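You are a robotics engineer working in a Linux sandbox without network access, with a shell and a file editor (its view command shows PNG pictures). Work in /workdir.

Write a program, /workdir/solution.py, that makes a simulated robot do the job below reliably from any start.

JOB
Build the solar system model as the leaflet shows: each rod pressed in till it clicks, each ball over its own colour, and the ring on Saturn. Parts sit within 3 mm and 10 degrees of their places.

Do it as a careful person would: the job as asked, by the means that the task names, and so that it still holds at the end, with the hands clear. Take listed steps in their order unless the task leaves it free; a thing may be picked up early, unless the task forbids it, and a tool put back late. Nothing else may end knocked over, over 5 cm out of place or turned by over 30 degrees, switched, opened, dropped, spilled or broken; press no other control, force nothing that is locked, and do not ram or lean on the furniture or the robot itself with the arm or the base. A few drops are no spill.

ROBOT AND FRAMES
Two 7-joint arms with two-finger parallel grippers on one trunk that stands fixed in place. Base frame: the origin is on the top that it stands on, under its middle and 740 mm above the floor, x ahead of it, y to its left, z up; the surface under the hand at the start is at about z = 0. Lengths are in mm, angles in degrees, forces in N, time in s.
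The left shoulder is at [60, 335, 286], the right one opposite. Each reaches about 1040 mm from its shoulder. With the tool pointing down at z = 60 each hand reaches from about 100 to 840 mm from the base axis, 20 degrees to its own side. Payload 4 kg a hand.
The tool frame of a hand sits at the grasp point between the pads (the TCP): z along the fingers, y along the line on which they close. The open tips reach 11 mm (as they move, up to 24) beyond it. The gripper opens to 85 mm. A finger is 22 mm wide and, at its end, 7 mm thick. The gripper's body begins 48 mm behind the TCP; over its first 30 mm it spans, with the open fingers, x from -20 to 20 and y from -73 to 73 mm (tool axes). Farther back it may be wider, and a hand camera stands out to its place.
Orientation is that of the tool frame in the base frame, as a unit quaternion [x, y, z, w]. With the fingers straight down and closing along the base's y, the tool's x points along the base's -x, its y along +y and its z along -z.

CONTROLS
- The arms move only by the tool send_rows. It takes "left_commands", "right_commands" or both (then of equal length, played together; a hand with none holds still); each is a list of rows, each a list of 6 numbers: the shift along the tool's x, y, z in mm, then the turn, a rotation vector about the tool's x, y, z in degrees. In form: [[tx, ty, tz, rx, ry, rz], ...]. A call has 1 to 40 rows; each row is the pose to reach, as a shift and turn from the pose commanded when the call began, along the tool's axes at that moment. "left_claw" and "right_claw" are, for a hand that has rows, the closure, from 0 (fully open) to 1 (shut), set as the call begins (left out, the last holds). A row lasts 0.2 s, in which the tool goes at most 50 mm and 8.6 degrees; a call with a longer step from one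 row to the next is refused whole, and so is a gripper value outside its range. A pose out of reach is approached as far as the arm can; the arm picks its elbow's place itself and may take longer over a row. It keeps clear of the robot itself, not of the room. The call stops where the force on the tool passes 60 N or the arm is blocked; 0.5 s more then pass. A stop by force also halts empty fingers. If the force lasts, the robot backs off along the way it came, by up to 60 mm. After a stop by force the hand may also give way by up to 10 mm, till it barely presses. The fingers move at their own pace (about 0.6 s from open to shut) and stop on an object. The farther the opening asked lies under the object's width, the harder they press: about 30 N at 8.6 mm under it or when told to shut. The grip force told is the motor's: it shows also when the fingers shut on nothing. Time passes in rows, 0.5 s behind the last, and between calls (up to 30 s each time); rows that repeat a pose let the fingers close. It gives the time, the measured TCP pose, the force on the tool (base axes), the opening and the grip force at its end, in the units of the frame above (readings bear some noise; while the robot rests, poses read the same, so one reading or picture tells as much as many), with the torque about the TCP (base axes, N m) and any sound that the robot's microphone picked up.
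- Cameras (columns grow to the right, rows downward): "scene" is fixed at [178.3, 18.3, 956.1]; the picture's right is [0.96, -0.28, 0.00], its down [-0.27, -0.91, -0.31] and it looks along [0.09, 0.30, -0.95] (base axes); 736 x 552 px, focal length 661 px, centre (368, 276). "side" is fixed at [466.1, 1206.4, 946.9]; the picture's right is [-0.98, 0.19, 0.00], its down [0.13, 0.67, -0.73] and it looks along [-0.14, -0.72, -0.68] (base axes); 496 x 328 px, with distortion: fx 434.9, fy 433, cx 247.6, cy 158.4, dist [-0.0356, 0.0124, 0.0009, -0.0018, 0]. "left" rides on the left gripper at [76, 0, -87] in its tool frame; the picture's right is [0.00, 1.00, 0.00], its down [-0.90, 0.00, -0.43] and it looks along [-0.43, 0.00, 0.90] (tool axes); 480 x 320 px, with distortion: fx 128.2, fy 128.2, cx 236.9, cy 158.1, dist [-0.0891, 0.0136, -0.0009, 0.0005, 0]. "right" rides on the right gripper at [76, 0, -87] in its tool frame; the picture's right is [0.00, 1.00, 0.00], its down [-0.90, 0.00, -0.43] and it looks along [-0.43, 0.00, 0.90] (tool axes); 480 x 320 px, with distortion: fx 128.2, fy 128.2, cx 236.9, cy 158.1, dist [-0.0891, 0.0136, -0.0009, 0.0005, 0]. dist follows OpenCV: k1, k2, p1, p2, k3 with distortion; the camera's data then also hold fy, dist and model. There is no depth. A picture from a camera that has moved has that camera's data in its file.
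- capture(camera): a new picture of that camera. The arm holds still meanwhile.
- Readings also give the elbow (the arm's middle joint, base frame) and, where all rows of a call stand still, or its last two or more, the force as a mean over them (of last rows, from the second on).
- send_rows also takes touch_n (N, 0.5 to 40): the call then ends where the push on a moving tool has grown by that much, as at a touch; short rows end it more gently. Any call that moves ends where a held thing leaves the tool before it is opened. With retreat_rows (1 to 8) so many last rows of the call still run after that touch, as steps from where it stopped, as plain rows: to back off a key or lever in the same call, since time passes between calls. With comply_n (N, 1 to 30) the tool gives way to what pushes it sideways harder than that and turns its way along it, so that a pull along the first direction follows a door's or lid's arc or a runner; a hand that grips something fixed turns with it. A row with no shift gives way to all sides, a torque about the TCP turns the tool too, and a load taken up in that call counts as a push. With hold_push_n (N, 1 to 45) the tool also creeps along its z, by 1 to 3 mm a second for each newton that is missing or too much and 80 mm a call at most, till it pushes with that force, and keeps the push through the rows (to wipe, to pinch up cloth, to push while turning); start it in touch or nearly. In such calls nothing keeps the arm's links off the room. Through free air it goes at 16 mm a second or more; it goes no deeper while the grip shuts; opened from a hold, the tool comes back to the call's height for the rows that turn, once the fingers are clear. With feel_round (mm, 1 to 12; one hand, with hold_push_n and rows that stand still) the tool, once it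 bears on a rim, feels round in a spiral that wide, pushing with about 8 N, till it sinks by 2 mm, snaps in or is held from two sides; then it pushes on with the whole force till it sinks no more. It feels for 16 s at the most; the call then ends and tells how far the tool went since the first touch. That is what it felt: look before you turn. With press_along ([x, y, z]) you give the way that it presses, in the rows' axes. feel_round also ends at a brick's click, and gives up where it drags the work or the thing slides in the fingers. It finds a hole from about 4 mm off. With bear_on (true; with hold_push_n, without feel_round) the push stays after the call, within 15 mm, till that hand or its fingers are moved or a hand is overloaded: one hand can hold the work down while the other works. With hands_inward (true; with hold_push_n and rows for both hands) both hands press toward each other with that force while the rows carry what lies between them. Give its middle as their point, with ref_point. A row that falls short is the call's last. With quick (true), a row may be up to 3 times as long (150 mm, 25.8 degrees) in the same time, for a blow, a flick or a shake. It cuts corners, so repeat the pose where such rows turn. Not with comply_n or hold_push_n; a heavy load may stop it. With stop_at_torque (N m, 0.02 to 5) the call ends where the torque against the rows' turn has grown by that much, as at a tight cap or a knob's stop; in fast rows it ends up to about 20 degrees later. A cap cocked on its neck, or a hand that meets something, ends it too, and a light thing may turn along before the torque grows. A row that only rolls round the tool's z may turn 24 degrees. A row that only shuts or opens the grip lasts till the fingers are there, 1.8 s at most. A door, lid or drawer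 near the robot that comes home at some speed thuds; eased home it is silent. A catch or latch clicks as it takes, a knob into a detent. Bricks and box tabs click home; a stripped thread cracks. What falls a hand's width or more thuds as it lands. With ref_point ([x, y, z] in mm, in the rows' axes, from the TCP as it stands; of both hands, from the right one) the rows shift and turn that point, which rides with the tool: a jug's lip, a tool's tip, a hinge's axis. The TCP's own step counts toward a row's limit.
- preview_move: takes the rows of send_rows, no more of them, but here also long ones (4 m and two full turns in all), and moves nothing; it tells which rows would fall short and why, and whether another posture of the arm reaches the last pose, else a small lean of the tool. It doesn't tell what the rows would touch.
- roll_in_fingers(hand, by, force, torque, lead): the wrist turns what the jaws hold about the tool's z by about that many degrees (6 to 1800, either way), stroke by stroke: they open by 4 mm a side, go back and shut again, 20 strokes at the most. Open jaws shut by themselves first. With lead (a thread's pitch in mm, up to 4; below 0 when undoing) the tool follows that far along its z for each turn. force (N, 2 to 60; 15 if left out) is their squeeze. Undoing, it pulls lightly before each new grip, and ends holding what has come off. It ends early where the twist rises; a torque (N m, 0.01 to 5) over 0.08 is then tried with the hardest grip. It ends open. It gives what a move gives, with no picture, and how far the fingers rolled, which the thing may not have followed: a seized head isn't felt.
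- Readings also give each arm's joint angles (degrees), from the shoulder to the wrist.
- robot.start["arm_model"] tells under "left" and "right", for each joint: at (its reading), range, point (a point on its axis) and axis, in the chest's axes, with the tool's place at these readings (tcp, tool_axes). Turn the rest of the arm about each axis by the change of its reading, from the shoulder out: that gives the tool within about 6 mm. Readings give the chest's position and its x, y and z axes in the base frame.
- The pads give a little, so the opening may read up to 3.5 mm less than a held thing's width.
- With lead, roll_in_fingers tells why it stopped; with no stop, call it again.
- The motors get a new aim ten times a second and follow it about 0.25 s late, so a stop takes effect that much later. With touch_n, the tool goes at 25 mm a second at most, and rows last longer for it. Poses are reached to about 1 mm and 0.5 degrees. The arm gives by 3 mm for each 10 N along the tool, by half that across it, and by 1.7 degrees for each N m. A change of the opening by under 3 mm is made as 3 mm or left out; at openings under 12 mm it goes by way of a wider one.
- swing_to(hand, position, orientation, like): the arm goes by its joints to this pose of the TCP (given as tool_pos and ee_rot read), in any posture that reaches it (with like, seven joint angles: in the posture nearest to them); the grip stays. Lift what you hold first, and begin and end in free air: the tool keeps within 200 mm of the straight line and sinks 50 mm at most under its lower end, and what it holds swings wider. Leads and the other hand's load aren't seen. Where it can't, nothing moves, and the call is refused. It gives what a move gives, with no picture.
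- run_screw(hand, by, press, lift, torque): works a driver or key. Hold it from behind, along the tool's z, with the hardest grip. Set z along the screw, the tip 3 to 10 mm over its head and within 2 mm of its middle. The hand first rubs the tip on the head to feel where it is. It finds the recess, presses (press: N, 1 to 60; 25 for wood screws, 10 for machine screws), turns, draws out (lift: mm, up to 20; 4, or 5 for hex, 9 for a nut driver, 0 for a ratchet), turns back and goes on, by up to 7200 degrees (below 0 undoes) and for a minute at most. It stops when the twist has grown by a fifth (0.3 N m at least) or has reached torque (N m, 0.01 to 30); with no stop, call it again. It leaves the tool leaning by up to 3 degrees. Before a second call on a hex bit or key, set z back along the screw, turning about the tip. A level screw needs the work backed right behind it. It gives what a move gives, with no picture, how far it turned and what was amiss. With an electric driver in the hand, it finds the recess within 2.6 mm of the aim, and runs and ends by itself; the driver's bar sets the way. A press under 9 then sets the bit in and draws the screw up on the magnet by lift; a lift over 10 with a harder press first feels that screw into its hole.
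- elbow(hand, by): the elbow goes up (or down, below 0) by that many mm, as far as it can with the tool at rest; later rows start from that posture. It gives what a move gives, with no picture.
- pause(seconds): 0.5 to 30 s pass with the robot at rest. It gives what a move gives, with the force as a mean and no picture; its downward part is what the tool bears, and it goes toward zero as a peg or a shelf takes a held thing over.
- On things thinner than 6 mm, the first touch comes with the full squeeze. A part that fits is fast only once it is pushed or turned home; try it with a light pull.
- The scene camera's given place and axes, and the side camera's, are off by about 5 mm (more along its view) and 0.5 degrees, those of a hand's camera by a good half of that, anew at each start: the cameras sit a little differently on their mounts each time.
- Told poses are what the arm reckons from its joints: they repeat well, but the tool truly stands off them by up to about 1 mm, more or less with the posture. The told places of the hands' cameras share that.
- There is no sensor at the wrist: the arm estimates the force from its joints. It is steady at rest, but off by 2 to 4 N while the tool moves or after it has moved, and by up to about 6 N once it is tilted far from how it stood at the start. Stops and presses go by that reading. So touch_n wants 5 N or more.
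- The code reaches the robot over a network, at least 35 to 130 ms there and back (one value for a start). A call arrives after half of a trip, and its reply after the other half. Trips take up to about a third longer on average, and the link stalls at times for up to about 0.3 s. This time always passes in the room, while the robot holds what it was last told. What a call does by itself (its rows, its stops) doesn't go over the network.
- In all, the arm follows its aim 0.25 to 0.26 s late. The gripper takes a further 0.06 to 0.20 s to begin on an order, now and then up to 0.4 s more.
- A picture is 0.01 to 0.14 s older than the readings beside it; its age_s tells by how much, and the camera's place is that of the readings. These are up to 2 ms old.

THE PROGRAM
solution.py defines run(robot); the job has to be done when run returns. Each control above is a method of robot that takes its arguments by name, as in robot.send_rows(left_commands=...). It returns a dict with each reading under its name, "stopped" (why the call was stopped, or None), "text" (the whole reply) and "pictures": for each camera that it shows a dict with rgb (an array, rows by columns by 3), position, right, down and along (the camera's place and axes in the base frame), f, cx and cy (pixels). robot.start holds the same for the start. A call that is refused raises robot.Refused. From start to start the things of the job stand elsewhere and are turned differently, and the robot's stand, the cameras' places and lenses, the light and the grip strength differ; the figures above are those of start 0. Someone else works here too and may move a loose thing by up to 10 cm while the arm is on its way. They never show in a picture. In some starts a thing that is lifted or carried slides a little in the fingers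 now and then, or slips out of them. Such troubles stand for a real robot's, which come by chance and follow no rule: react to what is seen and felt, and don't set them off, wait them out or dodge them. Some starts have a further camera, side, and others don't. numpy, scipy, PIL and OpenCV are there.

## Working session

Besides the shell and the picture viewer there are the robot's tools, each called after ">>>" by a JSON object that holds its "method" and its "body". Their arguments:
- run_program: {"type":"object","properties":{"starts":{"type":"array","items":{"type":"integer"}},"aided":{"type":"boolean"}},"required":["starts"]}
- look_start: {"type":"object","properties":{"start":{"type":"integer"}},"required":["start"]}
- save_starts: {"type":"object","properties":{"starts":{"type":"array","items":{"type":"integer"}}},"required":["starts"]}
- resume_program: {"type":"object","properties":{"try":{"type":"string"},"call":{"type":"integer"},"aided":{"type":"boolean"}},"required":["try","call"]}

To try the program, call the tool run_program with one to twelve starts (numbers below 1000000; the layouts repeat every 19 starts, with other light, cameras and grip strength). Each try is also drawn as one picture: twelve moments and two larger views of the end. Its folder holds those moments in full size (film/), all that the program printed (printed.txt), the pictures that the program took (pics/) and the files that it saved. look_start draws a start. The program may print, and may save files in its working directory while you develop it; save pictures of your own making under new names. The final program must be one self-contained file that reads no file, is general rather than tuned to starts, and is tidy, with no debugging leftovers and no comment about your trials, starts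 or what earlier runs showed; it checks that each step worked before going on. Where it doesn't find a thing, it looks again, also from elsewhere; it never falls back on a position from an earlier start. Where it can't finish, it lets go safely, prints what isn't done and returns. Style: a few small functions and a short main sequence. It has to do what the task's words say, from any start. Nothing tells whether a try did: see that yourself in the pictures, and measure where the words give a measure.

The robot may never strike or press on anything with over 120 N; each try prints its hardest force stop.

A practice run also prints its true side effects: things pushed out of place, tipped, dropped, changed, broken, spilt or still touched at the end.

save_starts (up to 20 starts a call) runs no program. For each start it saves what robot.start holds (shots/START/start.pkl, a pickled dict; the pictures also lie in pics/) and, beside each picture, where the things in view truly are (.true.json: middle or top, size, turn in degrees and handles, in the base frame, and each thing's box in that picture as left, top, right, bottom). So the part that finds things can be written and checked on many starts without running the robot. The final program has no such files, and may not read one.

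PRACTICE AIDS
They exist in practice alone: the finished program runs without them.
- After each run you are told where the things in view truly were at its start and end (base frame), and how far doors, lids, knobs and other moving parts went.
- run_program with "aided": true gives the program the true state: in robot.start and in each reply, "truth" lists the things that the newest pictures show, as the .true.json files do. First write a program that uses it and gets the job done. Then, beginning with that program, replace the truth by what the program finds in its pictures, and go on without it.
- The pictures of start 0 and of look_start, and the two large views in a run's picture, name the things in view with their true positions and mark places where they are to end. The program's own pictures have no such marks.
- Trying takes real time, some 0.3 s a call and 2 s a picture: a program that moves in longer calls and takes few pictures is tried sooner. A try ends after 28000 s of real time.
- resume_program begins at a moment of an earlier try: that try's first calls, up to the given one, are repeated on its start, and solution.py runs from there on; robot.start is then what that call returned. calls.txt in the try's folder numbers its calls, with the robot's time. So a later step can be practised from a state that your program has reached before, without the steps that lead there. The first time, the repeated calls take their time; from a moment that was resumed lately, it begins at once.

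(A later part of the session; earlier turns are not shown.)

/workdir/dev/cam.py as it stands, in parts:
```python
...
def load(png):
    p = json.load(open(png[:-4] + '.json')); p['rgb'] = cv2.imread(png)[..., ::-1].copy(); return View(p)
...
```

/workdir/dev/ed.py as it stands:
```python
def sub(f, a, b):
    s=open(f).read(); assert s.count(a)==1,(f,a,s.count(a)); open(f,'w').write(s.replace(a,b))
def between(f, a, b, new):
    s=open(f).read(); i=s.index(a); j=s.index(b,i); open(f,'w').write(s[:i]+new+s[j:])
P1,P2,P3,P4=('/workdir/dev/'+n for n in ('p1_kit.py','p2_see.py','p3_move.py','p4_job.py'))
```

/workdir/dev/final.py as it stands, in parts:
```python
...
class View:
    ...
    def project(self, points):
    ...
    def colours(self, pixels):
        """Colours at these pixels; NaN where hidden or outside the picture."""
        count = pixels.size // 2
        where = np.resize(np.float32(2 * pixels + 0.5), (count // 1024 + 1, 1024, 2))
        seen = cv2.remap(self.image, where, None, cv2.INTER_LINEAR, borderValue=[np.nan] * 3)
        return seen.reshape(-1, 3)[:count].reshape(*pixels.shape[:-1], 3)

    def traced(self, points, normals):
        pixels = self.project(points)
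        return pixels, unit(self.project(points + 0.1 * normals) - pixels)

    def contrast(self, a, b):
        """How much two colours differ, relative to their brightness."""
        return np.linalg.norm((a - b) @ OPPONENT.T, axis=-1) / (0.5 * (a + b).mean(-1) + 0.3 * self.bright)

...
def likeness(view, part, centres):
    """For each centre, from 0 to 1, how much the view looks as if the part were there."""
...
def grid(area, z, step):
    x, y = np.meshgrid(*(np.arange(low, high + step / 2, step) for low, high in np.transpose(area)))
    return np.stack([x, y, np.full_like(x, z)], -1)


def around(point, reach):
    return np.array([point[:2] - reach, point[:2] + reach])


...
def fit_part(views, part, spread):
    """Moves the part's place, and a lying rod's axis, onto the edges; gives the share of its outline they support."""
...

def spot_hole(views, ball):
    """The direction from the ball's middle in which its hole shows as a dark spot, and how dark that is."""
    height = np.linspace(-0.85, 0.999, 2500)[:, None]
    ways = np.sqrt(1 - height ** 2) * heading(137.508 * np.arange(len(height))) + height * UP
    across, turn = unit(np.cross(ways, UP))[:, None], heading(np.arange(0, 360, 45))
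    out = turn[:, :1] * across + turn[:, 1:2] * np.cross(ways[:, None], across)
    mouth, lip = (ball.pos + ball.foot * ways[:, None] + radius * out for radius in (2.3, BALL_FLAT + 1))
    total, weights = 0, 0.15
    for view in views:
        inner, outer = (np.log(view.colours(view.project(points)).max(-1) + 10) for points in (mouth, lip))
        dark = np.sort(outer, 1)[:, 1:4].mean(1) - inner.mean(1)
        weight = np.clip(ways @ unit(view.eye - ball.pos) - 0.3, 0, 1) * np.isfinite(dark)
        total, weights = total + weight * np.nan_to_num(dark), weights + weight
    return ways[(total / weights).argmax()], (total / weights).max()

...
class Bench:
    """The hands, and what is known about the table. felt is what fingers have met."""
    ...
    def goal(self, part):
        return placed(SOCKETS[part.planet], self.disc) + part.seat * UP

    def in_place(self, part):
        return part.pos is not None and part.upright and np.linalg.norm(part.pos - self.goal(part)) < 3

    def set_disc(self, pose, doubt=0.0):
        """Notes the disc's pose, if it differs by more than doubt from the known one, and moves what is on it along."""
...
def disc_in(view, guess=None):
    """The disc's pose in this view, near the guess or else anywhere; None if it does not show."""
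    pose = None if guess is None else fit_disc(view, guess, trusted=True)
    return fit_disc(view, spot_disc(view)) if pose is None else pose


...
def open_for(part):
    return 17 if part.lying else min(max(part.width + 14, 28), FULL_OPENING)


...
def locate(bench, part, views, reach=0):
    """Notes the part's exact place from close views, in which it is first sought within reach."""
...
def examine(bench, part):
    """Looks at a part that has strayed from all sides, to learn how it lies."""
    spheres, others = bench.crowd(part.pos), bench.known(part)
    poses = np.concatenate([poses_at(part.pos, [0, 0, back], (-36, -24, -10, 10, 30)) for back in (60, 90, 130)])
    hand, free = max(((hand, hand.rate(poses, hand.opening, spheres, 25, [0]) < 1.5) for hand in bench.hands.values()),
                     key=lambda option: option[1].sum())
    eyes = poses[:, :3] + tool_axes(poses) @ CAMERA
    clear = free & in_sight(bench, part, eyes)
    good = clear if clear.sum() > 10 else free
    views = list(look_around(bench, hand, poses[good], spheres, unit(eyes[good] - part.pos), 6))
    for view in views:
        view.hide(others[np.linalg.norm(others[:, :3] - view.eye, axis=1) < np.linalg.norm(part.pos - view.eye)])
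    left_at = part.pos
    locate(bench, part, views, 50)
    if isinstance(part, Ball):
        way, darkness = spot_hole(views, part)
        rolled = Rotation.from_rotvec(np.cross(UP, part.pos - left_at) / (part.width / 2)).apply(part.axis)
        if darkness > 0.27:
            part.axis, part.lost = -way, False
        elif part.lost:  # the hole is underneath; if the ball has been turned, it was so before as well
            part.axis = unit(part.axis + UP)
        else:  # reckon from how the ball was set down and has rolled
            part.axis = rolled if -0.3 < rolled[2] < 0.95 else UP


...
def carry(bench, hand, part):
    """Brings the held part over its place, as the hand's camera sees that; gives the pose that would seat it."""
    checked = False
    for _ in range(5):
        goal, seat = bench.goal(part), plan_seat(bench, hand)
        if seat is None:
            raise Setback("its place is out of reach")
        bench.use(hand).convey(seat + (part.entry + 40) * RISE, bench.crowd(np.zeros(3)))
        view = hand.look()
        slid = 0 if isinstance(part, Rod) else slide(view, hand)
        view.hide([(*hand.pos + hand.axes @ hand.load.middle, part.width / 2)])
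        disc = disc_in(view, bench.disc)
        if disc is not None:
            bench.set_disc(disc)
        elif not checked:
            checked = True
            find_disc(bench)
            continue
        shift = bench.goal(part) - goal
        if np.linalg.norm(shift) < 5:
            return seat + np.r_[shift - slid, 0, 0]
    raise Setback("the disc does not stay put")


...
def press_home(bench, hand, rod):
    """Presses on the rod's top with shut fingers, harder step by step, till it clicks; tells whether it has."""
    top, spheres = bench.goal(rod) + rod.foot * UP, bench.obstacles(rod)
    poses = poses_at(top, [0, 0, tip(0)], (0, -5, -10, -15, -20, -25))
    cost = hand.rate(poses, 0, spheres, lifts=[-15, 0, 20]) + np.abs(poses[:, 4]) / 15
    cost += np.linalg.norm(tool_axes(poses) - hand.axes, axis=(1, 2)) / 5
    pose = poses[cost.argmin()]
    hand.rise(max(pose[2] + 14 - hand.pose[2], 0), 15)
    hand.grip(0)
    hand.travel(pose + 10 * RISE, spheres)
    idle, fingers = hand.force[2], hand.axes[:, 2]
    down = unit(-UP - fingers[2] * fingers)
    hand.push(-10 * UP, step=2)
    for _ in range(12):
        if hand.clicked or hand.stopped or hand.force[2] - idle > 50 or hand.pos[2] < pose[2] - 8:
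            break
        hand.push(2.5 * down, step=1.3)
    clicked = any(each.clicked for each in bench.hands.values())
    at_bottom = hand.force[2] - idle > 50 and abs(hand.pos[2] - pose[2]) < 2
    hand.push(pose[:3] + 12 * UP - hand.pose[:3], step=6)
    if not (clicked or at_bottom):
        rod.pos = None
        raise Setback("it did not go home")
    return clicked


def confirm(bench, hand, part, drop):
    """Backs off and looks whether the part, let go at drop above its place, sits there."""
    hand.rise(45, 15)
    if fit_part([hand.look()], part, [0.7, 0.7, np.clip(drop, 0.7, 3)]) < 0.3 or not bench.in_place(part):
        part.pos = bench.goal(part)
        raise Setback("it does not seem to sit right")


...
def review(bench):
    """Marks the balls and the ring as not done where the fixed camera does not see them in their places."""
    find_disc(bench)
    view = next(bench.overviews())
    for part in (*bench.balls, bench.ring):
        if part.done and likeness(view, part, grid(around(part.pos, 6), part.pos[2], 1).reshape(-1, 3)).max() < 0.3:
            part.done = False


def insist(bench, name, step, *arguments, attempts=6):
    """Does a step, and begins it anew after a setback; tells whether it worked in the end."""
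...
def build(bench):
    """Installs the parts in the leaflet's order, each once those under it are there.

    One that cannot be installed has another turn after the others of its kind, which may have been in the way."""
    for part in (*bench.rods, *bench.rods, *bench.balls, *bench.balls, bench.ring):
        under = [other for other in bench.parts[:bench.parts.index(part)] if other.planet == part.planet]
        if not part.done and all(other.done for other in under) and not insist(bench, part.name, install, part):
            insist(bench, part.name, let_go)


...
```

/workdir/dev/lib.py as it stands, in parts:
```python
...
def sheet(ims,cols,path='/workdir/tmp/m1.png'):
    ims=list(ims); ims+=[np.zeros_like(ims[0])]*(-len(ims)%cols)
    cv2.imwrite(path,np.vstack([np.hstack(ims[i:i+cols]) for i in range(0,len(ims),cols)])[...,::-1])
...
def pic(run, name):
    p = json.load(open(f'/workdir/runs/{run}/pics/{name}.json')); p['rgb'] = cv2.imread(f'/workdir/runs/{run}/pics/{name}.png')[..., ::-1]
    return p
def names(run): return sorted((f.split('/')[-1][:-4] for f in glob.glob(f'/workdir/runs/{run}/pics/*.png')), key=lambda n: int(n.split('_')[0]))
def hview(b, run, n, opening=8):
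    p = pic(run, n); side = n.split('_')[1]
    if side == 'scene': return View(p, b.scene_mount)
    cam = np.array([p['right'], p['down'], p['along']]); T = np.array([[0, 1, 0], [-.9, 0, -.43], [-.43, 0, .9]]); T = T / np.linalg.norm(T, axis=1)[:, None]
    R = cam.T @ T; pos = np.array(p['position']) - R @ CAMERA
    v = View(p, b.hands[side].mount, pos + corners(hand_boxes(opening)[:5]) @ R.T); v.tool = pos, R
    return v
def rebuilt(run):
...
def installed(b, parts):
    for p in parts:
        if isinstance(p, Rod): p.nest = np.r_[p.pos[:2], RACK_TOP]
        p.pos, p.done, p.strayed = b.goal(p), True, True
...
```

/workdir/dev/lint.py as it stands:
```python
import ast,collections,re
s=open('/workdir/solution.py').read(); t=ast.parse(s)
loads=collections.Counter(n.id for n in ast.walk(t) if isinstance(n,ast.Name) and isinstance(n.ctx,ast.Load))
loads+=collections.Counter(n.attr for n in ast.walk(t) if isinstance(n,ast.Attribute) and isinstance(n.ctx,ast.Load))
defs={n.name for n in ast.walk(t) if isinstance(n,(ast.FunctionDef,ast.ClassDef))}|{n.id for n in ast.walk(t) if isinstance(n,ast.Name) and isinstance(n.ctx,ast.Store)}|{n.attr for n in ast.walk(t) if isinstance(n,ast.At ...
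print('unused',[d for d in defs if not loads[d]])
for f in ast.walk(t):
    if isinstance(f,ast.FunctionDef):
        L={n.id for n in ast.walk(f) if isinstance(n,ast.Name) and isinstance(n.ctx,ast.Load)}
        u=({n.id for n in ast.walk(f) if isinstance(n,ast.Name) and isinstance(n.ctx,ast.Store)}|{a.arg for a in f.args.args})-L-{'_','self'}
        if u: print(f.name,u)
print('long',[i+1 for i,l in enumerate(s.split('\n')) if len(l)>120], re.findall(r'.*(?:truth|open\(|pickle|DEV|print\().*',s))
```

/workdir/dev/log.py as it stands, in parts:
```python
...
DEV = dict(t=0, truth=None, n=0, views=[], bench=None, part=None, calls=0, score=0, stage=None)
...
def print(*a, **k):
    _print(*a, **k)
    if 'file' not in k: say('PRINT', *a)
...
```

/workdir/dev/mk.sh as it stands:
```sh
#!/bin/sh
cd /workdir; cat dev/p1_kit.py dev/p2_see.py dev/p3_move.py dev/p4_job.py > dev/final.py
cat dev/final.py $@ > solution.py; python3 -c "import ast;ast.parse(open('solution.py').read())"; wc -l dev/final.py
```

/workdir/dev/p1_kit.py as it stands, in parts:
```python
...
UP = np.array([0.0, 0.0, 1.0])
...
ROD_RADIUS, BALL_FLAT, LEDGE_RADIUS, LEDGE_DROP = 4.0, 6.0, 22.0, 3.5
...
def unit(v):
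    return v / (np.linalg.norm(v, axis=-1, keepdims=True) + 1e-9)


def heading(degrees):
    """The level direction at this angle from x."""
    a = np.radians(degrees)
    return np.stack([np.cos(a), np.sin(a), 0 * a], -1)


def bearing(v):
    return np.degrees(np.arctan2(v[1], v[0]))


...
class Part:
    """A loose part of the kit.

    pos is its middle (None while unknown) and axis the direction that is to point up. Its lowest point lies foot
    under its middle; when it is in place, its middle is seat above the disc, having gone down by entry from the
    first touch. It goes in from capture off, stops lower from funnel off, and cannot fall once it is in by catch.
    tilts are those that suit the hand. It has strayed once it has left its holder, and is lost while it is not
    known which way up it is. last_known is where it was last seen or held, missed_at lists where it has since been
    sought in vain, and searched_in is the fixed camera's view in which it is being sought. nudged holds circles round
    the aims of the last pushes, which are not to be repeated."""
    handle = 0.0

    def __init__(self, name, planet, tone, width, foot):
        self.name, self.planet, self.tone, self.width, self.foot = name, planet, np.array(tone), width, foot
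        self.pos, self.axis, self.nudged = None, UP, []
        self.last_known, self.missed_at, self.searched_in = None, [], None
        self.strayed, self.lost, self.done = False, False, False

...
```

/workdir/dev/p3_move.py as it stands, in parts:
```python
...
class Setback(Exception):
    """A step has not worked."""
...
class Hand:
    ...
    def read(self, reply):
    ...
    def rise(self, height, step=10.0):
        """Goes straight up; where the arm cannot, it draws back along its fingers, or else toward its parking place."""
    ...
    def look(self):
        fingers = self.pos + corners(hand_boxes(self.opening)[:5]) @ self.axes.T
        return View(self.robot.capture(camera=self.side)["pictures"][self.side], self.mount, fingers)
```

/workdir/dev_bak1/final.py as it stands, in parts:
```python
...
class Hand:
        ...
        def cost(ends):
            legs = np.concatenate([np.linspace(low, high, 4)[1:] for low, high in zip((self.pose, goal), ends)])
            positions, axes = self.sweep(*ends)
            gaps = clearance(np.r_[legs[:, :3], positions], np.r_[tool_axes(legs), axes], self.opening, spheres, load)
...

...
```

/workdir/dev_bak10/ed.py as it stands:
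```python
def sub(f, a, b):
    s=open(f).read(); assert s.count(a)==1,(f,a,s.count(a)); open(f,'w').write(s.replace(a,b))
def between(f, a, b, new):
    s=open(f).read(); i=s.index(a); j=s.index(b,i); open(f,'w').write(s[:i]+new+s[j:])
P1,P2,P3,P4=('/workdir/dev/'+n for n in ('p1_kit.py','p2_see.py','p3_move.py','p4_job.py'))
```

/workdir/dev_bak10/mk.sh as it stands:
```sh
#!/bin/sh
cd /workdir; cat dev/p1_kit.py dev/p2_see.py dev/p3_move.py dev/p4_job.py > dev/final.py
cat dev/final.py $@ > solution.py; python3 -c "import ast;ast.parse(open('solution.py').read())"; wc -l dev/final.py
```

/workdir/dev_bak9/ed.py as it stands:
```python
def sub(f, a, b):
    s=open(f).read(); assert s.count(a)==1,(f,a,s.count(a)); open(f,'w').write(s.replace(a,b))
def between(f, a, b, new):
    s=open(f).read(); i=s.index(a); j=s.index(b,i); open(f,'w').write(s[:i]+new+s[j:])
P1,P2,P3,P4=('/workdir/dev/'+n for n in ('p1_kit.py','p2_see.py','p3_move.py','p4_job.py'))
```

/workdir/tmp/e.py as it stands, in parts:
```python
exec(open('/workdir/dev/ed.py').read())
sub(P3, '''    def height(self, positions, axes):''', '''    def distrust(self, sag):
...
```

```bash
cd /workdir; python3 - <<'E'
exec(open('/workdir/dev/ed.py').read())
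sub(P4,'(0, -5, -10, -15, -20, -25))','(0, -5, -10, -15, -20, -25, -30, -35, -40))')
sub(P4,'''    pose = poses[cost.argmin()]
    hand.rise(max(pose[2] + 14''','''    if cost.min() > 15:
        raise Setback("there is no room to press it")
    pose = poses[cost.argmin()]
    hand.rise(max(pose[2] + 14''')
sub(P4,'''        if not part.done and all(other.done for other in under) and not insist(bench, part.name, install, part):
            insist(bench, part.name, let_go)
''','''        due = part.chances and not part.done and all(other.done for other in under)
        if due and not insist(bench, part.name, install, part, attempts=part.chances):
            part.chances -= 3
            insist(bench, part.name, let_go)
''')
sub(P1,'''    the aims of the last pushes, which are not to be repeated."""''','''    the aims of the last pushes, which are not to be repeated. chances is the number of attempts at its next turn."""''')
sub(P1,'self.pos, self.axis, self.nudged = None, UP, []','self.pos, self.axis, self.nudged, self.chances = None, UP, [], 6')
E
cat > dev/t_conf.py <<'E'
exec(open('/workdir/dev/lib.py').read())
ims=[]
for run in sys.argv[1:]:
    b=rebuilt(run); ns=names(run)[4:]; installed(b,b.parts); out=[]; rev=[]
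    sc=hview(b,run,[n for n in ns if 'scene' in n][-1]); d=disc_in(sc,b.disc); b.set_disc(d,2.5)
    metas=[(n,np.array(json.load(open(f'/workdir/runs/{run}/pics/{n}.json'))['position'])) for n in ns if 'scene' not in n][50:]
    vs=[(n,hview(b,run,n,40)) for n,_ in metas]
    for p in [*b.balls,b.ring]:
        m=[n for n,v in vs if np.linalg.norm(v.tool[0]-b.goal(p)-50*UP)<22]
        if p.name=='saturn ball': m=[n for n in m if n not in [x[0] for x in vs[-3:]]]
        if not m: out.append('--'); continue
        v=hview(b,run,m[-1],open_for(p)); dd=disc_in(v,b.disc); keep=b.disc
        if dd is not None: b.set_disc(dd)
        s=fit_part([v],p,[.7,.7,.7]); l=likeness(v,p,p.pos[None])[0]; out.append(f'{p.name[:3]} {s:.2f}/{l:.2f}'); b.disc=keep; installed(b,b.parts)
        rev.append(f'{likeness(sc,p,grid(around(p.pos,6),p.pos[2],1).reshape(-1,3)).max():.2f}')
    print(run[-3:],*out,'| rev',*rev,flush=True)
E
time python3 dev/t_conf.py 043_start304 043_start301 043_start302 043_start303 043_start305 > tmp/o1 & python3 dev/t_conf.py 043_start307 043_start308 043_start309 043_start310 043_start311 > tmp/o2; wait; cat tmp/o1 tmp/o2
```

```text
304 nep 0.84/0.86 ura 0.98/0.93 mar 0.97/0.91 ear 0.91/0.77 ven 1.00/0.91 mer 0.98/0.90 sat 0.50/0.00 jup 1.00/0.85 sun 1.00/0.91 rin 0.37/0.15 | rev 0.88 0.82 0.88 0.70 0.85 0.76 0.59 0.91 0.90 0.31
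301 nep 0.88/0.88 ura 0.97/0.86 mar 0.95/0.88 ear 0.94/0.70 ven 0.98/0.94 mer 0.94/0.78 sat 0.81/0.82 jup 1.00/0.87 sun 1.00/0.88 rin 0.84/0.79 | rev 0.89 0.82 0.86 0.79 0.84 0.81 0.53 0.89 0.87 0.81
302 nep 0.83/0.90 ura 0.94/0.89 mar 1.00/0.91 ear 0.98/0.79 ven 0.94/0.96 mer 0.91/0.78 sat 0.35/0.58 jup 0.94/0.86 sun 1.00/0.93 rin 0.81/0.72 | rev 0.86 0.82 0.90 0.79 0.85 0.78 0.60 0.92 0.92 0.71
303 nep 0.92/0.93 ura 0.95/0.87 mar 1.00/0.90 ear 0.92/0.68 ven 0.97/0.95 mer 0.95/0.74 sat 0.82/0.80 jup 1.00/0.82 sun 1.00/0.87 rin 0.93/0.71 | rev 0.86 0.81 0.85 0.80 0.86 0.78 0.61 0.92 0.87 0.77
305 nep 0.84/0.93 ura 0.97/0.92 mar 1.00/0.93 ear 0.91/0.83 ven 0.84/0.95 mer 0.94/0.80 sat 0.78/0.69 jup 0.98/0.86 sun 0.98/0.90 rin 0.81/0.64 | rev 0.91 0.92 0.88 0.77 0.87 0.85 0.58 0.93 0.87 0.74
307 nep 0.88/0.93 ura 0.97/0.90 mar 1.00/0.94 ear 0.90/0.69 ven 1.00/0.91 mer 0.88/0.71 sat 0.62/0.74 jup 1.00/0.90 sun 1.00/0.94 rin 0.81/0.63 | rev 0.89 0.81 0.92 0.74 0.91 0.84 0.57 0.93 0.88 0.71
308 nep 0.84/0.92 ura 0.95/0.90 mar 0.97/0.92 ear 0.88/0.74 ven 1.00/0.89 mer 0.94/0.80 sat 0.73/0.69 jup 1.00/0.84 sun 1.00/0.91 rin 0.88/0.75 | rev 0.86 0.83 0.93 0.70 0.89 0.84 0.62 0.94 0.89 0.73
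309 nep 0.94/0.88 ura 0.98/0.89 mar 1.00/0.88 ear 0.91/0.81 ven 0.97/0.89 mer 0.94/0.79 sat 0.50/0.72 jup 1.00/0.84 sun 1.00/0.85 rin 0.81/0.71 | rev 0.87 0.90 0.90 0.72 0.88 0.74 0.62 0.90 0.88 0.84
310 nep 0.88/0.80 ura 0.84/0.75 mar 1.00/0.86 ear 0.85/0.66 ven 1.00/0.89 mer 0.88/0.56 sat 0.59/0.68 jup 0.98/0.80 sun 0.95/0.92 rin 0.91/0.73 | rev 0.89 0.83 0.86 0.75 0.88 0.74 0.63 0.91 0.92 0.85
311 nep 1.00/0.85 ura 0.98/0.88 mar 1.00/0.87 ear 0.89/0.79 ven 1.00/0.87 mer 1.00/0.85 sat 0.49/0.67 jup 1.00/0.85 sun 0.98/0.88 rin 0.81/0.80 | rev 0.90 0.94 0.93 0.81 0.92 0.82 0.66 0.93 0.93 0.88
real	1m5.811s
user	1m4.237s
sys	0m0.950s
```

```bash
cd /workdir; python3 - <<'E'
exec(open('/workdir/dev/ed.py').read())
sub(P4,'''    if fit_part([hand.look()], part, [0.7, 0.7, np.clip(drop, 0.7, 3)]) < 0.3 or not bench.in_place(part):
''','''    view = hand.look()
    fit_part([view], part, [0.7, 0.7, np.clip(drop, 0.7, 3)])
    if likeness(view, part, part.pos[None])[0] < 0.35 or not bench.in_place(part):
''')
sub(P4,'.reshape(-1, 3)).max() < 0.3:','.reshape(-1, 3)).max() < 0.4:')
E
cat > tmp/s1.py <<'E'
exec(open('/workdir/dev/lib.py').read())
run='043_start304'; b=rebuilt(run); ns=[n for n in names(run) if 575<int(n.split('_')[0])<646]
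for n in ns:
    if 'scene' in n: print(n); continue
    v=hview(b,run,n,58); print(n,v.tool[0])
E
python3 tmp/s1.py
```

```text
576_right [126.6  96.4 169.4]
578_right [ 89.4 125.5  86.8]
590_scene
591_scene
594_right [129.7 158.3  83.9]
598_right [147.5 167.8  89. ]
603_right [165.9 195.3  84.3]
606_right [162.3 143.   77. ]
610_right [184.4 176.7  77.1]
613_right [168.7 165.1 158. ]
618_right [213.2 150.8 109.2]
622_right [132.2 111.4  83.5]
626_right [174.5 128.7 109.3]
638_right [393.3 392.  178.2]
644_right [396.2 391.1 177.9]
```

```bash
cd /workdir; cat > tmp/s1.py <<'E'
exec(open('/workdir/dev/lib.py').read())
run='043_start304'; b=rebuilt(run); installed(b,b.parts[:15]); p=b.parts[15]; ns=[n for n in names(run) if 592<int(n.split('_')[0])<640]
vs=[hview(b,run,n,10 if i<6 else 58) for i,n in enumerate(ns)]
p.strayed=p.lost=True; p.pos=np.array([165,165,30.]); locate(b,p,vs[:6],50); print(p.pos,spot_hole(vs[:6],p))
ims=[]
for n,v in zip(ns,vs):
    c=np.int32(v.project(p.pos if n<'630' else v.tool[0]+v.tool[1][:,2]*8)); im=cv2.copyMakeBorder(np.array(pic(run,n)['rgb']),99,99,99,99,0); x,y=c+99
    ims.append(cv2.resize(im[y-36:y+36,x-36:x+36],None,fx=4,fy=4,interpolation=cv2.INTER_CUBIC))
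sheet(ims,5)
E
python3 tmp/s1.py
```

```text
[147.9 175.6  30.2] (array([ 0.8,  0.6, -0.2]), np.float64(0.09599824747695967))
```

View /workdir/tmp/m1.png

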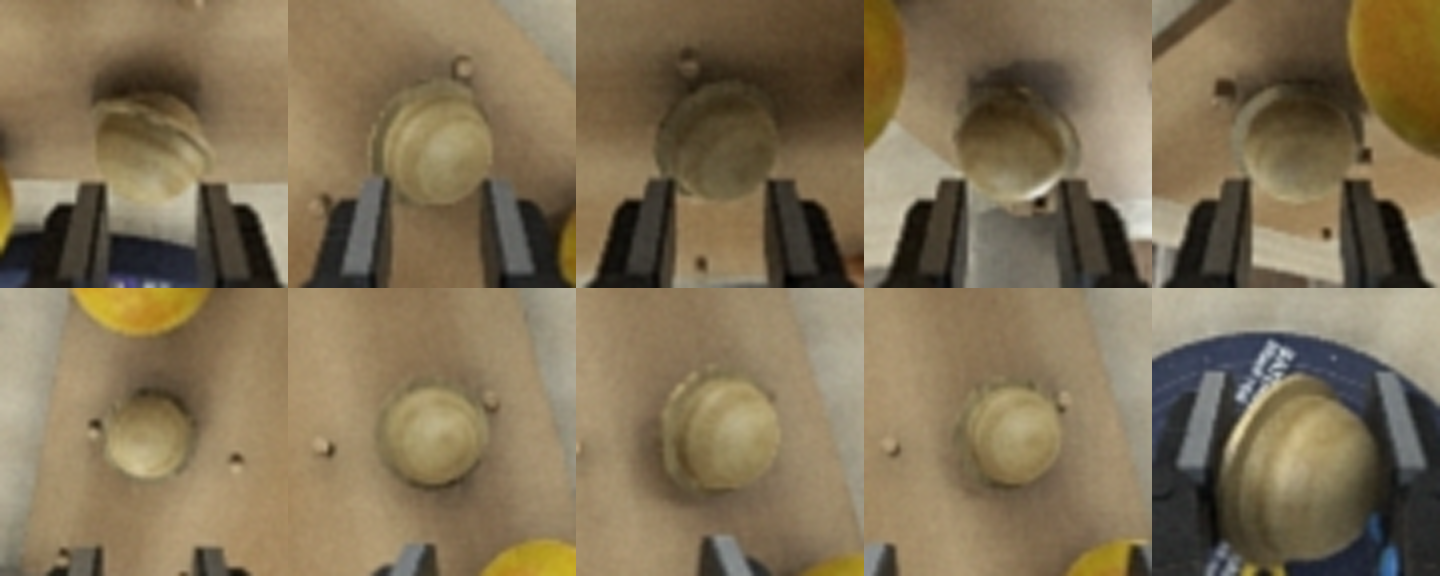

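```bash
cd /workdir; cat > tmp/s2.py <<'E'
exec(open('/workdir/dev/lib.py').read())
def directions(lowest, count):
    """Directions spread evenly from this height up, and for each of them count others square to it."""
    height = np.arange(0.999, lowest, -0.00075)[:, None]
    ways = np.sqrt(1 - height ** 2) * heading(137.508 * np.arange(len(height))) + height * UP
    across, turn = unit(np.cross(ways, UP))[:, None], heading(np.arange(count) * 360 / count)
    return ways, turn[:, :1] * across + turn[:, 1:2] * np.cross(ways[:, None], across)

def spot_ledge(views, ball, dbg=0):
    """The axis of Saturn, hole down, from the outline of its ledge where that stands out beyond the ball's."""
    axes, out = directions(0.5, 48)
    points, total = ball.pos - LEDGE_DROP * axes[:, None] + LEDGE_RADIUS * out, 0
    for view in views:
        sight = unit(points - view.eye)
        pixels, across = view.traced(points, unit(np.cross(sight, np.cross(axes[:, None], out))))
        step = view.contrast(view.colours(pixels - across), view.colours(pixels + across))
        beyond = np.linalg.norm(np.cross(points - ball.pos, sight), axis=-1) > ball.radius + 1.5
        total = total + np.nansum(beyond * (np.tanh(step / K) ** 2 - 0.3), 1)
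    return axes[total.argmax()], total.max()/len(views), total[0]/len(views)
run='043_start304'; b=rebuilt(run); installed(b,b.parts[:15]); p=b.parts[15]; ns=[n for n in names(run) if 592<int(n.split('_')[0])<630]
vs=[hview(b,run,n,10 if i<6 else 58) for i,n in enumerate(ns)]
p.strayed=p.lost=True; p.pos=np.array([165,165,30.]); locate(b,p,vs[:6],50)
def show(tag,vs,p):
    global K; o=[]
    for K in (.05,.1):
        a,s,s0=spot_ledge(vs,p); o.append(f'tilt {np.degrees(np.arccos(a[2])):.0f} at {bearing(a):.0f} ({s:.1f} vs up {s0:.1f})')
    print(tag,len(vs),*o)
show('tilted',vs[:6],p); show('tilted',vs[6:],p); show('tilted',vs[3:6],p)
for r in (301,302,303,304,305,307,308,309,310,311):
    run=f'043_start{r}'; b=rebuilt(run); p=b.parts[15]
    vs=[hview(b,run,n,58) for n in names(run)[-45:] if 'scene' not in n]
    k=[i for i,v in enumerate(vs) if abs(((p.pos-v.tool[0])@v.tool[1])[1])<4 and np.linalg.norm(p.pos-v.tool[0])<130 and abs(((p.pos-v.tool[0])@v.tool[1])[0])<22]
    if not k: print(r,'none'); continue
    vs=vs[k[0]-2:k[0]+1]; locate(b,p,vs); show(r,vs,p)
E
time python3 tmp/s2.py
```

```text
tilted 6 tilt 34 at -21 (16.4 vs up 9.5) tilt 34 at -21 (10.4 vs up 4.8)
tilted 3 tilt 19 at -9 (19.8 vs up 17.3) tilt 25 at -7 (8.8 vs up 3.5)
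tilted 3 tilt 34 at -21 (20.7 vs up 11.6) tilt 21 at -2 (13.5 vs up 7.9)
301 3 tilt 3 at 138 (17.3 vs up 15.8) tilt 3 at 138 (8.8 vs up 6.8)
302 3 tilt 6 at -32 (13.2 vs up 12.9) tilt 17 at 140 (3.8 vs up 3.5)
303 3 tilt 8 at 73 (21.4 vs up 20.0) tilt 3 at 138 (12.3 vs up 11.5)
304 3 tilt 3 at 138 (16.3 vs up 15.3) tilt 3 at 138 (6.5 vs up 5.5)
305 3 tilt 3 at 0 (20.5 vs up 20.5) tilt 3 at 0 (11.6 vs up 11.6)Traceback (most recent call last):
  File "/workdir/tmp/s2.py", line 34, in <module>
    vs=vs[k[0]-2:k[0]+1]; locate(b,p,vs); show(r,vs,p)
                          ~~~~~~^^^^^^^^
  File "<string>", line 1177, in locate
Setback: it is not where it was thought to be

real	0m4.951s
user	0m4.868s
sys	0m0.553s
```

```bash
cd /workdir; python3 - <<'E'
exec(open('/workdir/dev/ed.py').read())
between(P2,'def spot_hole(views, ball):','    mouth, lip =','''def directions(lowest, count):
    """Directions spread evenly from this height up; and for each of them count others, square to it."""
    height = np.arange(0.999, lowest, -0.00075)[:, None]
    ways = np.sqrt(1 - height ** 2) * heading(137.508 * np.arange(len(height))) + height * UP
    across, turn = unit(np.cross(ways, UP))[:, None], heading(np.arange(count) * 360 / count)
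    return ways, turn[:, :1] * across + turn[:, 1:2] * np.cross(ways[:, None], across)


def spot_ledge(views, saturn):
    """The axis of Saturn, lying hole down, from its ledge's outline where that stands out beyond the ball's."""
    axes, out = directions(0.5, 48)
    points, total = saturn.pos - LEDGE_DROP * axes[:, None] + LEDGE_RADIUS * out, 0
    for view in views:
        sight = unit(points - view.eye)
        pixels, across = view.traced(points, unit(np.cross(sight, np.cross(axes[:, None], out))))
        step = view.contrast(view.colours(pixels - across), view.colours(pixels + across))
        beyond = np.linalg.norm(np.cross(points - saturn.pos, sight), axis=-1) > saturn.radius + 1.5
        total = total + np.nansum(beyond * (np.tanh(step / 0.06) ** 2 - 0.3), 1)
    return axes[total.argmax()] if axes[total.argmax(), 2] < 0.94 else UP


def spot_hole(views, ball):
    """The direction from the ball's middle in which its hole shows as a dark spot, and how dark that is."""
    ways, out = directions(-0.85, 8)
''')
sub(P4,'''        elif part.lost:  # the hole is underneath''','''        elif part.planet == "saturn":
            part.axis = spot_ledge(views, part)
        elif part.lost:  # the hole is underneath''')
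E
python3 dev/lint.py; cat dev/x_slip.py; cat dev/x_t8.py | head -40; cat dev/resume.py | head -40
```

```text
unused ['run', '_']
attitudes {'roughly_known'}
body {'eye'}
long [] ['            print(f"{name}: {setback}")', '    print("Not done: " + ", ".join(missing) if missing else "The model is built.")']

RNG = {}
_carry = carry
def carry(bench, hand, part):
    rng = RNG.setdefault('r', np.random.default_rng(int(abs(bench.robot.start['left_tool_pos'][0]) * 10) + SEED))
    if RNG.setdefault(part.name, 0) == 0 and WANT(part) and rng.random() < CHANCE:
        goal, sp = plan_seat(bench, hand) + (part.entry + 40) * RISE, bench.crowd(np.zeros(3))
        cost, road = cheapest(hand.skim(road, goal, sp) for road in roads(hand.pose, goal))
        n = rng.integers(1, len(road) - 5)
        for k, poses in enumerate([*np.array_split(road[:n], 1 + n // 28), road[n:n + 5]]):
            extra = {}
            if k > n // 28: hand.load, extra = None, {f'{hand.side}_claw': max(0.0, 1 - open_for(part) / 85)}
            hand.send(np.c_[(poses[:, :3] - hand.pose[:3]) @ hand.frame, Rotation.from_matrix(hand.frame.T @ tool_axes(poses)).as_rotvec(degrees=True)], **extra)
            hand.pose, hand.frame = poses[-1], tool_axes(poses[-1])
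        RNG[part.name] = 1
        say('DROP', part.name, road[n])
        raise Setback('practice drop')
    RNG[part.name] = 1
    return _carry(bench, hand, part)

SEED, CHANCE, WANT = 21, 0.4, lambda p: True
DEV['cap'] = 1500
def _run(robot):
    b = Bench(robot)
    insist(b, "getting ready", get_ready)
    for part in (*b.rods, *b.rods):
        if not part.done and not insist(b, part.name, install, part, attempts=5): insist(b, part.name, let_go)
    insist(b, "clearing", let_go)
    print('not done', [p.name for p in b.rods if not p.done])
# usage: resume.py RUN CALL [names of parts to do, in order] -> dev/x_res.py
import sys, base64
exec(open('/workdir/dev/lib.py').read())
run, call, order = sys.argv[1], int(sys.argv[2]), sys.argv[3:]
ls = [l for l in L(run) if l['call'] <= call]
for r, c in zip(order[::2], order[1::2]): ls += [l for l in L(r) if l['call'] <= int(c)]
last = ls[-1]
first = [l for l in ls if l['hand'] == 'scene' and l['part'] is None][-1]
after = next(l for l in ls if l['part'])
mounts = last.get('mounts') or {h: next((l['mount'] for l in ls[::-1] if l['hand'] == h), np.zeros(6)) for h in ('left', 'right')}
def pp(v): return (v[0], v[1], v[2]) if len(v) == 3 else (v[0], UP, v[1])
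pic = dict(first['pic']); png = base64.b64encode(cv2.imencode('.png', np.array(pic.pop('rgb')))[1]).decode()
def lit(x):
    if isinstance(x, np.ndarray): return f'np.array({x.tolist()})'
    if isinstance(x, dict): return '{' + ', '.join(f'{k!r}: {lit(v)}' for k, v in x.items()) + '}'
    if isinstance(x, (tuple, list)): return '[' + ', '.join(map(lit, x)) + ']'
    return repr(x.item() if isinstance(x, np.generic) else x)
S = dict(nests=last["nests"], leaflet=last["leaflet"], disc=last['disc'], rack=last['rack'], tray=last['tray'], stand=last['stand'], scene_mount=first['mount'], mounts=mounts, pic=pic,
         parts={k: pp(v) for k, v in last['parts'].items()}, first={k: pp(v) for k, v in after['parts'].items()})
open('/workdir/dev/x_res.py', 'w').write(f'''
S = {lit(S)}
PNG = {png!r}
def restore(robot):
    import base64
    b = Bench(robot)
    b.disc, b.rack, b.tray, b.stand, b.scene_mount = (S[k] for k in ('disc', 'rack', 'tray', 'stand', 'scene_mount'))
    for k, h in b.hands.items(): h.mount = S['mounts'][k]
    b.first_view = View(dict(S['pic'], rgb=cv2.imdecode(np.frombuffer(base64.b64decode(PNG), np.uint8), cv2.IMREAD_UNCHANGED)), b.scene_mount)
    b.leaflet = spot_leaflet(b.first_view)
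    for p in b.parts: p.pos, p.axis, p.done = S['first'][p.name]
    b.first_view.hide(b.known())
    for p in b.parts: p.pos, p.axis, p.done = S['parts'][p.name]
    for r, n in zip(b.rods, S["nests"]): r.nest = n
    for r in b.rods:
        if r.nest is not None: q = Rod(r.planet); q.pos = r.nest; b.note_nest(q)
    
    return b
''')
print({k: (v[0] if v[0] is None else v[0].round().tolist(), v[2]) for k, v in S['parts'].items()})
```

```bash
cd /workdir; cat > dev/x_t11.py <<'E'

SEED, CHANCE, WANT = 5, 1.0, lambda p: p.name == 'saturn ball'
DEV['cap'] = 520
def _run(robot):
    b = Bench(robot)
    insist(b, "getting ready", get_ready)
    planets = ('neptune', 'uranus', 'mars', 'venus') if b.disc[0] < 270 else ('neptune', 'saturn')
    for part in b.parts:
        if part.planet in planets and not insist(b, part.name, install, part, attempts=4): insist(b, part.name, let_go)
    insist(b, "clearing", let_go)
    print('not done', [p.name for p in b.parts if p.planet in planets and not p.done])
E
sh dev/mk.sh dev/log.py dev/x_slip.py dev/x_t11.py
```

```text
1648 dev/final.py
```

>>> {"method": "run_program", "body": {"starts": [312,311,304,302,305,309], "aided": true}}

```text
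start 312: the program ran to its end; ended at 447 s after 221 calls; force stops 0; side effects: none; picture: runs/046_start312/film.png
truly, at the start (base frame, mm): orbit disc middle [322.0, 338.0, 12.0], turned -137.0 degrees; sun ball middle [217.0, 139.0, 39.0], turned -135.0 degrees; mercury ball middle [121.0, 147.0, 23.0], turned -146.0 degrees; venus ball middle [18.0, 162.0, 25.0], turned -130.0 degrees; earth ball middle [166.0, 88.0, 26.0], turned -135.0 degrees; mars ball middle [105.0, 247.0, 24.0], turned -143.0 degrees; jupiter ball middle [115.0, 37.0, 35.0], turned -135.0 degrees; saturn ball middle [55.0, 98.0, 30.0], turned -135.0 degrees; uranus ball middle [157.0, 199.0, 28.0], turned -135.0 degrees; neptune ball middle [46.0, 209.0, 28.0], turned -135.0 degrees; planet ring middle [562.0, 435.0, 17.0], turned 135.0 degrees; long rod middle [460.0, 467.0, 57.0], turned 135.0 degrees; medium rod middle [417.0, 509.0, 46.0], turned 135.0 degrees; medium rod middle [453.0, 544.0, 46.0], turned 135.0 degrees; medium rod middle [488.0, 580.0, 46.0], turned 135.0 degrees; short rod middle [375.0, 552.0, 35.0], turned 135.0 degrees
truly, at the end (base frame, mm): orbit disc middle [322.0, 338.0, 12.0], turned -137.0 degrees; sun ball middle [217.0, 139.0, 39.0], turned -135.0 degrees; mercury ball middle [118.0, 188.0, 23.0], turned 123.0 degrees; venus ball middle [18.0, 162.0, 25.0], turned -130.0 degrees; earth ball middle [166.0, 88.0, 26.0], turned -135.0 degrees; mars ball middle [105.0, 247.0, 24.0], turned -143.0 degrees; jupiter ball middle [115.0, 37.0, 35.0], turned -135.0 degrees; saturn ball middle [366.0, 424.0, 108.0], turned -60.0 degrees; uranus ball middle [157.0, 199.0, 28.0], turned -135.0 degrees; neptune ball middle [235.0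, 268.0, 64.0], turned -142.0 degrees; planet ring middle [366.0, 425.0, 108.0], turned 135.0 degrees; long rod middle [365.0, 424.0, 60.0], turned 134.0 degrees; medium rod middle [417.0, 509.0, 46.0], turned 135.0 degrees; medium rod middle [453.0, 544.0, 46.0], turned 135.0 degrees; medium rod middle [488.0, 580.0, 46.0], turned 135.0 degrees; short rod middle [235.0, 267.0, 38.0], turned 38.0 degrees
saturn ball: practice drop
not done []
end 546 s real, cpu 66

start 311: the program ran to its end; ended at 494 s after 248 calls; force stops 0; side effects: none; picture: runs/046_start311/film.png
truly, at the start (base frame, mm): orbit disc middle [332.0, 364.0, 12.0], turned -129.0 degrees; sun ball middle [217.0, 139.0, 39.0], turned -135.0 degrees; mercury ball middle [112.0, 125.0, 23.0], turned -108.0 degrees; venus ball middle [4.0, 182.0, 25.0], turned -141.0 degrees; earth ball middle [166.0, 88.0, 26.0], turned -135.0 degrees; mars ball middle [116.0, 226.0, 24.0], turned -138.0 degrees; jupiter ball middle [115.0, 37.0, 35.0], turned -135.0 degrees; saturn ball middle [55.0, 98.0, 30.0], turned -135.0 degrees; uranus ball middle [157.0, 199.0, 28.0], turned -135.0 degrees; neptune ball middle [46.0, 209.0, 28.0], turned -135.0 degrees; planet ring middle [562.0, 435.0, 17.0], turned 135.0 degrees; long rod middle [460.0, 467.0, 57.0], turned 135.0 degrees; medium rod middle [417.0, 509.0, 46.0], turned 135.0 degrees; medium rod middle [453.0, 544.0, 46.0], turned 135.0 degrees; medium rod middle [488.0, 580.0, 46.0], turned 135.0 degrees; short rod middle [375.0, 552.0, 35.0], turned 135.0 degrees
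truly, at the end (base frame, mm): orbit disc middle [332.0, 364.0, 12.0], turned -129.0 degrees; sun ball middle [217.0, 139.0, 39.0], turned -135.0 degrees; mercury ball middle [112.0, 125.0, 23.0], turned -108.0 degrees; venus ball middle [4.0, 182.0, 25.0], turned -141.0 degrees; earth ball middle [166.0, 88.0, 26.0], turned -135.0 degrees; mars ball middle [116.0, 226.0, 24.0], turned -138.0 degrees; jupiter ball middle [115.0, 37.0, 35.0], turned -135.0 degrees; saturn ball middle [364.0, 455.0, 108.0], turned 77.0 degrees; uranus ball middle [157.0, 199.0, 28.0], turned -135.0 degrees; neptune ball middle [255.0, 283.0, 64.0], turned -142.0 degrees; planet ring middle [364.0, 455.0, 108.0], turned 143.0 degrees; long rod middle [364.0, 455.0, 60.0], turned 142.0 degrees; medium rod middle [417.0, 509.0, 46.0], turned 135.0 degrees; medium rod middle [453.0, 544.0, 46.0], turned 135.0 degrees; medium rod middle [488.0, 580.0, 46.0], turned 135.0 degrees; long rod middle [495.0, 502.0, 57.0], turned 135.0 degrees
saturn ball: practice drop
not done []
end 576 s real, cpu 66

start 304: the program ran to its end; ended at 547 s after 273 calls; force stops 0; side effects: none; picture: runs/046_start304/film.png
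truly, at the start (base frame, mm): orbit disc middle [341.0, 312.0, 12.0], turned -143.0 degrees; sun ball middle [217.0, 139.0, 39.0], turned -135.0 degrees; mercury ball middle [109.0, 181.0, 23.0], turned -119.0 degrees; venus ball middle [19.0, 153.0, 25.0], turned -133.0 degrees; earth ball middle [166.0, 88.0, 26.0], turned -135.0 degrees; mars ball middle [97.0, 259.0, 24.0], turned -144.0 degrees; jupiter ball middle [115.0, 37.0, 35.0], turned -135.0 degrees; saturn ball middle [55.0, 98.0, 30.0], turned -135.0 degrees; uranus ball middle [157.0, 199.0, 28.0], turned -135.0 degrees; neptune ball middle [46.0, 209.0, 28.0], turned -135.0 degrees; planet ring middle [562.0, 435.0, 17.0], turned 135.0 degrees; long rod middle [460.0, 467.0, 57.0], turned 135.0 degrees; medium rod middle [417.0, 509.0, 46.0], turned 135.0 degrees; medium rod middle [453.0, 544.0, 46.0], turned 135.0 degrees; medium rod middle [488.0, 580.0, 46.0], turned 135.0 degrees; short rod middle [375.0, 552.0, 35.0], turned 135.0 degrees
truly, at the end (base frame, mm): orbit disc middle [341.0, 312.0, 12.0], turned -143.0 degrees; sun ball middle [217.0, 139.0, 39.0], turned -135.0 degrees; mercury ball middle [109.0, 181.0, 23.0], turned -119.0 degrees; venus ball middle [19.0, 153.0, 25.0], turned -133.0 degrees; earth ball middle [166.0, 88.0, 26.0], turned -135.0 degrees; mars ball middle [97.0, 259.0, 24.0], turned -144.0 degrees; jupiter ball middle [115.0, 37.0, 35.0], turned -135.0 degrees; saturn ball middle [394.0, 392.0, 108.0], turned -165.0 degrees; uranus ball middle [157.0, 199.0, 28.0], turned -135.0 degrees; neptune ball middle [247.0, 252.0, 64.0], turned -142.0 degrees; planet ring middle [394.0, 392.0, 108.0], turned 128.0 degrees; long rod middle [394.0, 392.0, 60.0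], turned 127.0 degrees; medium rod middle [417.0, 509.0, 46.0], turned 135.0 degrees; medium rod middle [453.0, 544.0, 46.0], turned 135.0 degrees; medium rod middle [488.0, 580.0, 46.0], turned 135.0 degrees; short rod middle [247.0, 251.0, 38.0], turned 30.0 degrees
saturn ball: practice drop
not done []
end 610 s real, cpu 70

start 302: the program ran to its end; ended at 686 s after 360 calls; force stops 0; side effects: none; picture: runs/046_start302/film.png
truly, at the start (base frame, mm): orbit disc middle [346.0, 364.0, 12.0], turned -137.0 degrees; sun ball middle [217.0, 139.0, 39.0], turned -135.0 degrees; mercury ball middle [85.0, 169.0, 23.0], turned -135.0 degrees; venus ball middle [19.0, 164.0, 25.0], turned -132.0 degrees; earth ball middle [166.0, 88.0, 26.0], turned -135.0 degrees; mars ball middle [93.0, 245.0, 24.0], turned -130.0 degrees; jupiter ball middle [115.0, 37.0, 35.0], turned -135.0 degrees; saturn ball middle [55.0, 98.0, 30.0], turned -135.0 degrees; uranus ball middle [157.0, 199.0, 28.0], turned -135.0 degrees; neptune ball middle [46.0, 209.0, 28.0], turned -135.0 degrees; planet ring middle [562.0, 435.0, 17.0], turned 135.0 degrees; long rod middle [460.0, 467.0, 57.0], turned 135.0 degrees; medium rod middle [417.0, 509.0, 46.0], turned 135.0 degrees; medium rod middle [453.0, 544.0, 46.0], turned 135.0 degrees; medium rod middle [488.0, 580.0, 46.0], turned 135.0 degrees; short rod middle [375.0, 552.0, 35.0], turned 135.0 degrees
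truly, at the end (base frame, mm): orbit disc middle [346.0, 364.0, 12.0], turned -137.0 degrees; sun ball middle [217.0, 139.0, 39.0], turned -135.0 degrees; mercury ball middle [85.0, 169.0, 23.0], turned -135.0 degrees; venus ball middle [19.0, 164.0, 25.0], turned -132.0 degrees; earth ball middle [166.0, 88.0, 26.0], turned -135.0 degrees; mars ball middle [93.0, 245.0, 24.0], turned -130.0 degrees; jupiter ball middle [115.0, 37.0, 35.0], turned -135.0 degrees; saturn ball middle [792.0, 238.0, 20.0], turned 149.0 degrees; uranus ball middle [157.0, 199.0, 28.0], turned -135.0 degrees; neptune ball middle [258.0, 293.0, 64.0], turned -149.0 degrees; planet ring middle [388.0, 446.0, 27.0], turned 152.0 degrees; long rod middle [389.0, 449.0, 60.0], turned 142.0 degrees; medium rod middle [417.0, 509.0, 46.0], turned 135.0 degrees; medium rod middle [453.0, 544.0, 46.0], turned 135.0 degrees; medium rod middle [488.0, 580.0, 46.0], turned 135.0 degrees; short rod middle [258.0, 294.0, 38.0], turned 35.0 degrees
saturn ball: practice drop
saturn ball: it is not where it was thought to be
saturn ball: it is not where it was thought to be
saturn ball: it is not where it was thought to be
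ring: it does not seem to sit right
ring: it is not where it was thought to be
ring: it is not where it was thought to be
ring: it is not where it was thought to be
not done ['saturn ball', 'ring']
end 752 s real, cpu 79

start 305: the program ran to its end; ended at 692 s after 342 calls; force stops 0; side effects: none; picture: runs/046_start305/film.png
truly, at the start (base frame, mm): orbit disc middle [338.0, 302.0, 12.0], turned -123.0 degrees; sun ball middle [217.0, 139.0, 39.0], turned -135.0 degrees; mercury ball middle [103.0, 181.0, 23.0], turned -145.0 degrees; venus ball middle [10.0, 162.0, 25.0], turned -127.0 degrees; earth ball middle [166.0, 88.0, 26.0], turned -135.0 degrees; mars ball middle [110.0, 241.0, 24.0], turned -126.0 degrees; jupiter ball middle [115.0, 37.0, 35.0], turned -135.0 degrees; saturn ball middle [55.0, 98.0, 30.0], turned -135.0 degrees; uranus ball middle [157.0, 199.0, 28.0], turned -135.0 degrees; neptune ball middle [46.0, 209.0, 28.0], turned -135.0 degrees; planet ring middle [560.0, 434.0, 17.0], turned 132.0 degrees; long rod middle [460.0, 467.0, 57.0], turned 135.0 degrees; medium rod middle [417.0, 509.0, 46.0], turned 135.0 degrees; medium rod middle [453.0, 544.0, 46.0], turned 135.0 degrees; medium rod middle [488.0, 580.0, 46.0], turned 135.0 degrees; short rod middle [375.0, 552.0, 35.0], turned 135.0 degrees
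truly, at the end (base frame, mm): orbit disc middle [338.0, 302.0, 12.0], turned -123.0 degrees; sun ball middle [218.0, 139.0, 39.0], turned -136.0 degrees; mercury ball middle [101.0, 186.0, 23.0], turned -146.0 degrees; venus ball middle [10.0, 162.0, 25.0], turned -127.0 degrees; earth ball middle [166.0, 88.0, 26.0], turned -135.0 degrees; mars ball middle [110.0, 241.0, 24.0], turned -126.0 degrees; jupiter ball middle [115.0, 37.0, 35.0], turned -135.0 degrees; saturn ball middle [359.0, 396.0, 108.0], turned -158.0 degrees; uranus ball middle [157.0, 200.0, 28.0], turned -131.0 degrees; neptune ball middle [271.0, 212.0, 64.0], turned -135.0 degrees; planet ring middle [360.0, 395.0, 108.0], turned 132.0 degrees; long rod middle [359.0, 395.0, 60.0], turned 135.0 degrees; medium rod middle [417.0, 509.0, 46.0], turned 135.0 degrees; medium rod middle [453.0, 544.0, 46.0], turned 135.0 degrees; medium rod middle [488.0, 580.0, 46.0], turned 135.0 degrees; short rod middle [271.0, 212.0, 38.0], turned -68.0 degrees
saturn ball: practice drop
not done []
end 744 s real, cpu 84

start 309: the program ran to its end; ended at 772 s after 408 calls; force stops 0; side effects: none; picture: runs/046_start309/film.png
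truly, at the start (base frame, mm): orbit disc middle [326.0, 361.0, 12.0], turned -127.0 degrees; sun ball middle [217.0, 139.0, 39.0], turned -135.0 degrees; mercury ball middle [73.0, 158.0, 23.0], turned -148.0 degrees; venus ball middle [16.0, 136.0, 25.0], turned -137.0 degrees; earth ball middle [166.0, 88.0, 26.0], turned -135.0 degrees; mars ball middle [98.0, 235.0, 24.0], turned -137.0 degrees; jupiter ball middle [115.0, 37.0, 35.0], turned -135.0 degrees; saturn ball middle [55.0, 98.0, 30.0], turned -135.0 degrees; uranus ball middle [157.0, 199.0, 28.0], turned -135.0 degrees; neptune ball middle [46.0, 209.0, 28.0], turned -135.0 degrees; planet ring middle [562.0, 435.0, 17.0], turned 135.0 degrees; long rod middle [460.0, 467.0, 57.0], turned 135.0 degrees; medium rod middle [417.0, 509.0, 46.0], turned 135.0 degrees; medium rod middle [453.0, 544.0, 46.0], turned 135.0 degrees; medium rod middle [488.0, 580.0, 46.0], turned 135.0 degrees; short rod middle [375.0, 552.0, 35.0], turned 135.0 degrees
truly, at the end (base frame, mm): orbit disc middle [326.0, 361.0, 12.0], turned -127.0 degrees; sun ball middle [217.0, 139.0, 39.0], turned -135.0 degrees; mercury ball middle [73.0, 158.0, 23.0], turned -148.0 degrees; venus ball middle [16.0, 136.0, 25.0], turned -137.0 degrees; earth ball middle [166.0, 88.0, 26.0], turned -135.0 degrees; mars ball middle [98.0, 235.0, 24.0], turned -137.0 degrees; jupiter ball middle [115.0, 37.0, 35.0], turned -135.0 degrees; saturn ball middle [354.0, 453.0, 108.0], turned 80.0 degrees; uranus ball middle [157.0, 199.0, 28.0], turned -135.0 degrees; neptune ball middle [253.0, 276.0, 64.0], turned 143.0 degrees; planet ring middle [355.0, 452.0, 108.0], turned 172.0 degrees; long rod middle [354.0, 453.0, 60.0], turned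 142.0 degrees; medium rod middle [417.0, 509.0, 46.0], turned 135.0 degrees; medium rod middle [453.0, 544.0, 46.0], turned 135.0 degrees; medium rod middle [488.0, 580.0, 46.0], turned 135.0 degrees; short rod middle [253.0, 276.0, 38.0], turned 45.0 degrees
saturn ball: practice drop
not done []
end 812 s real, cpu 80
```

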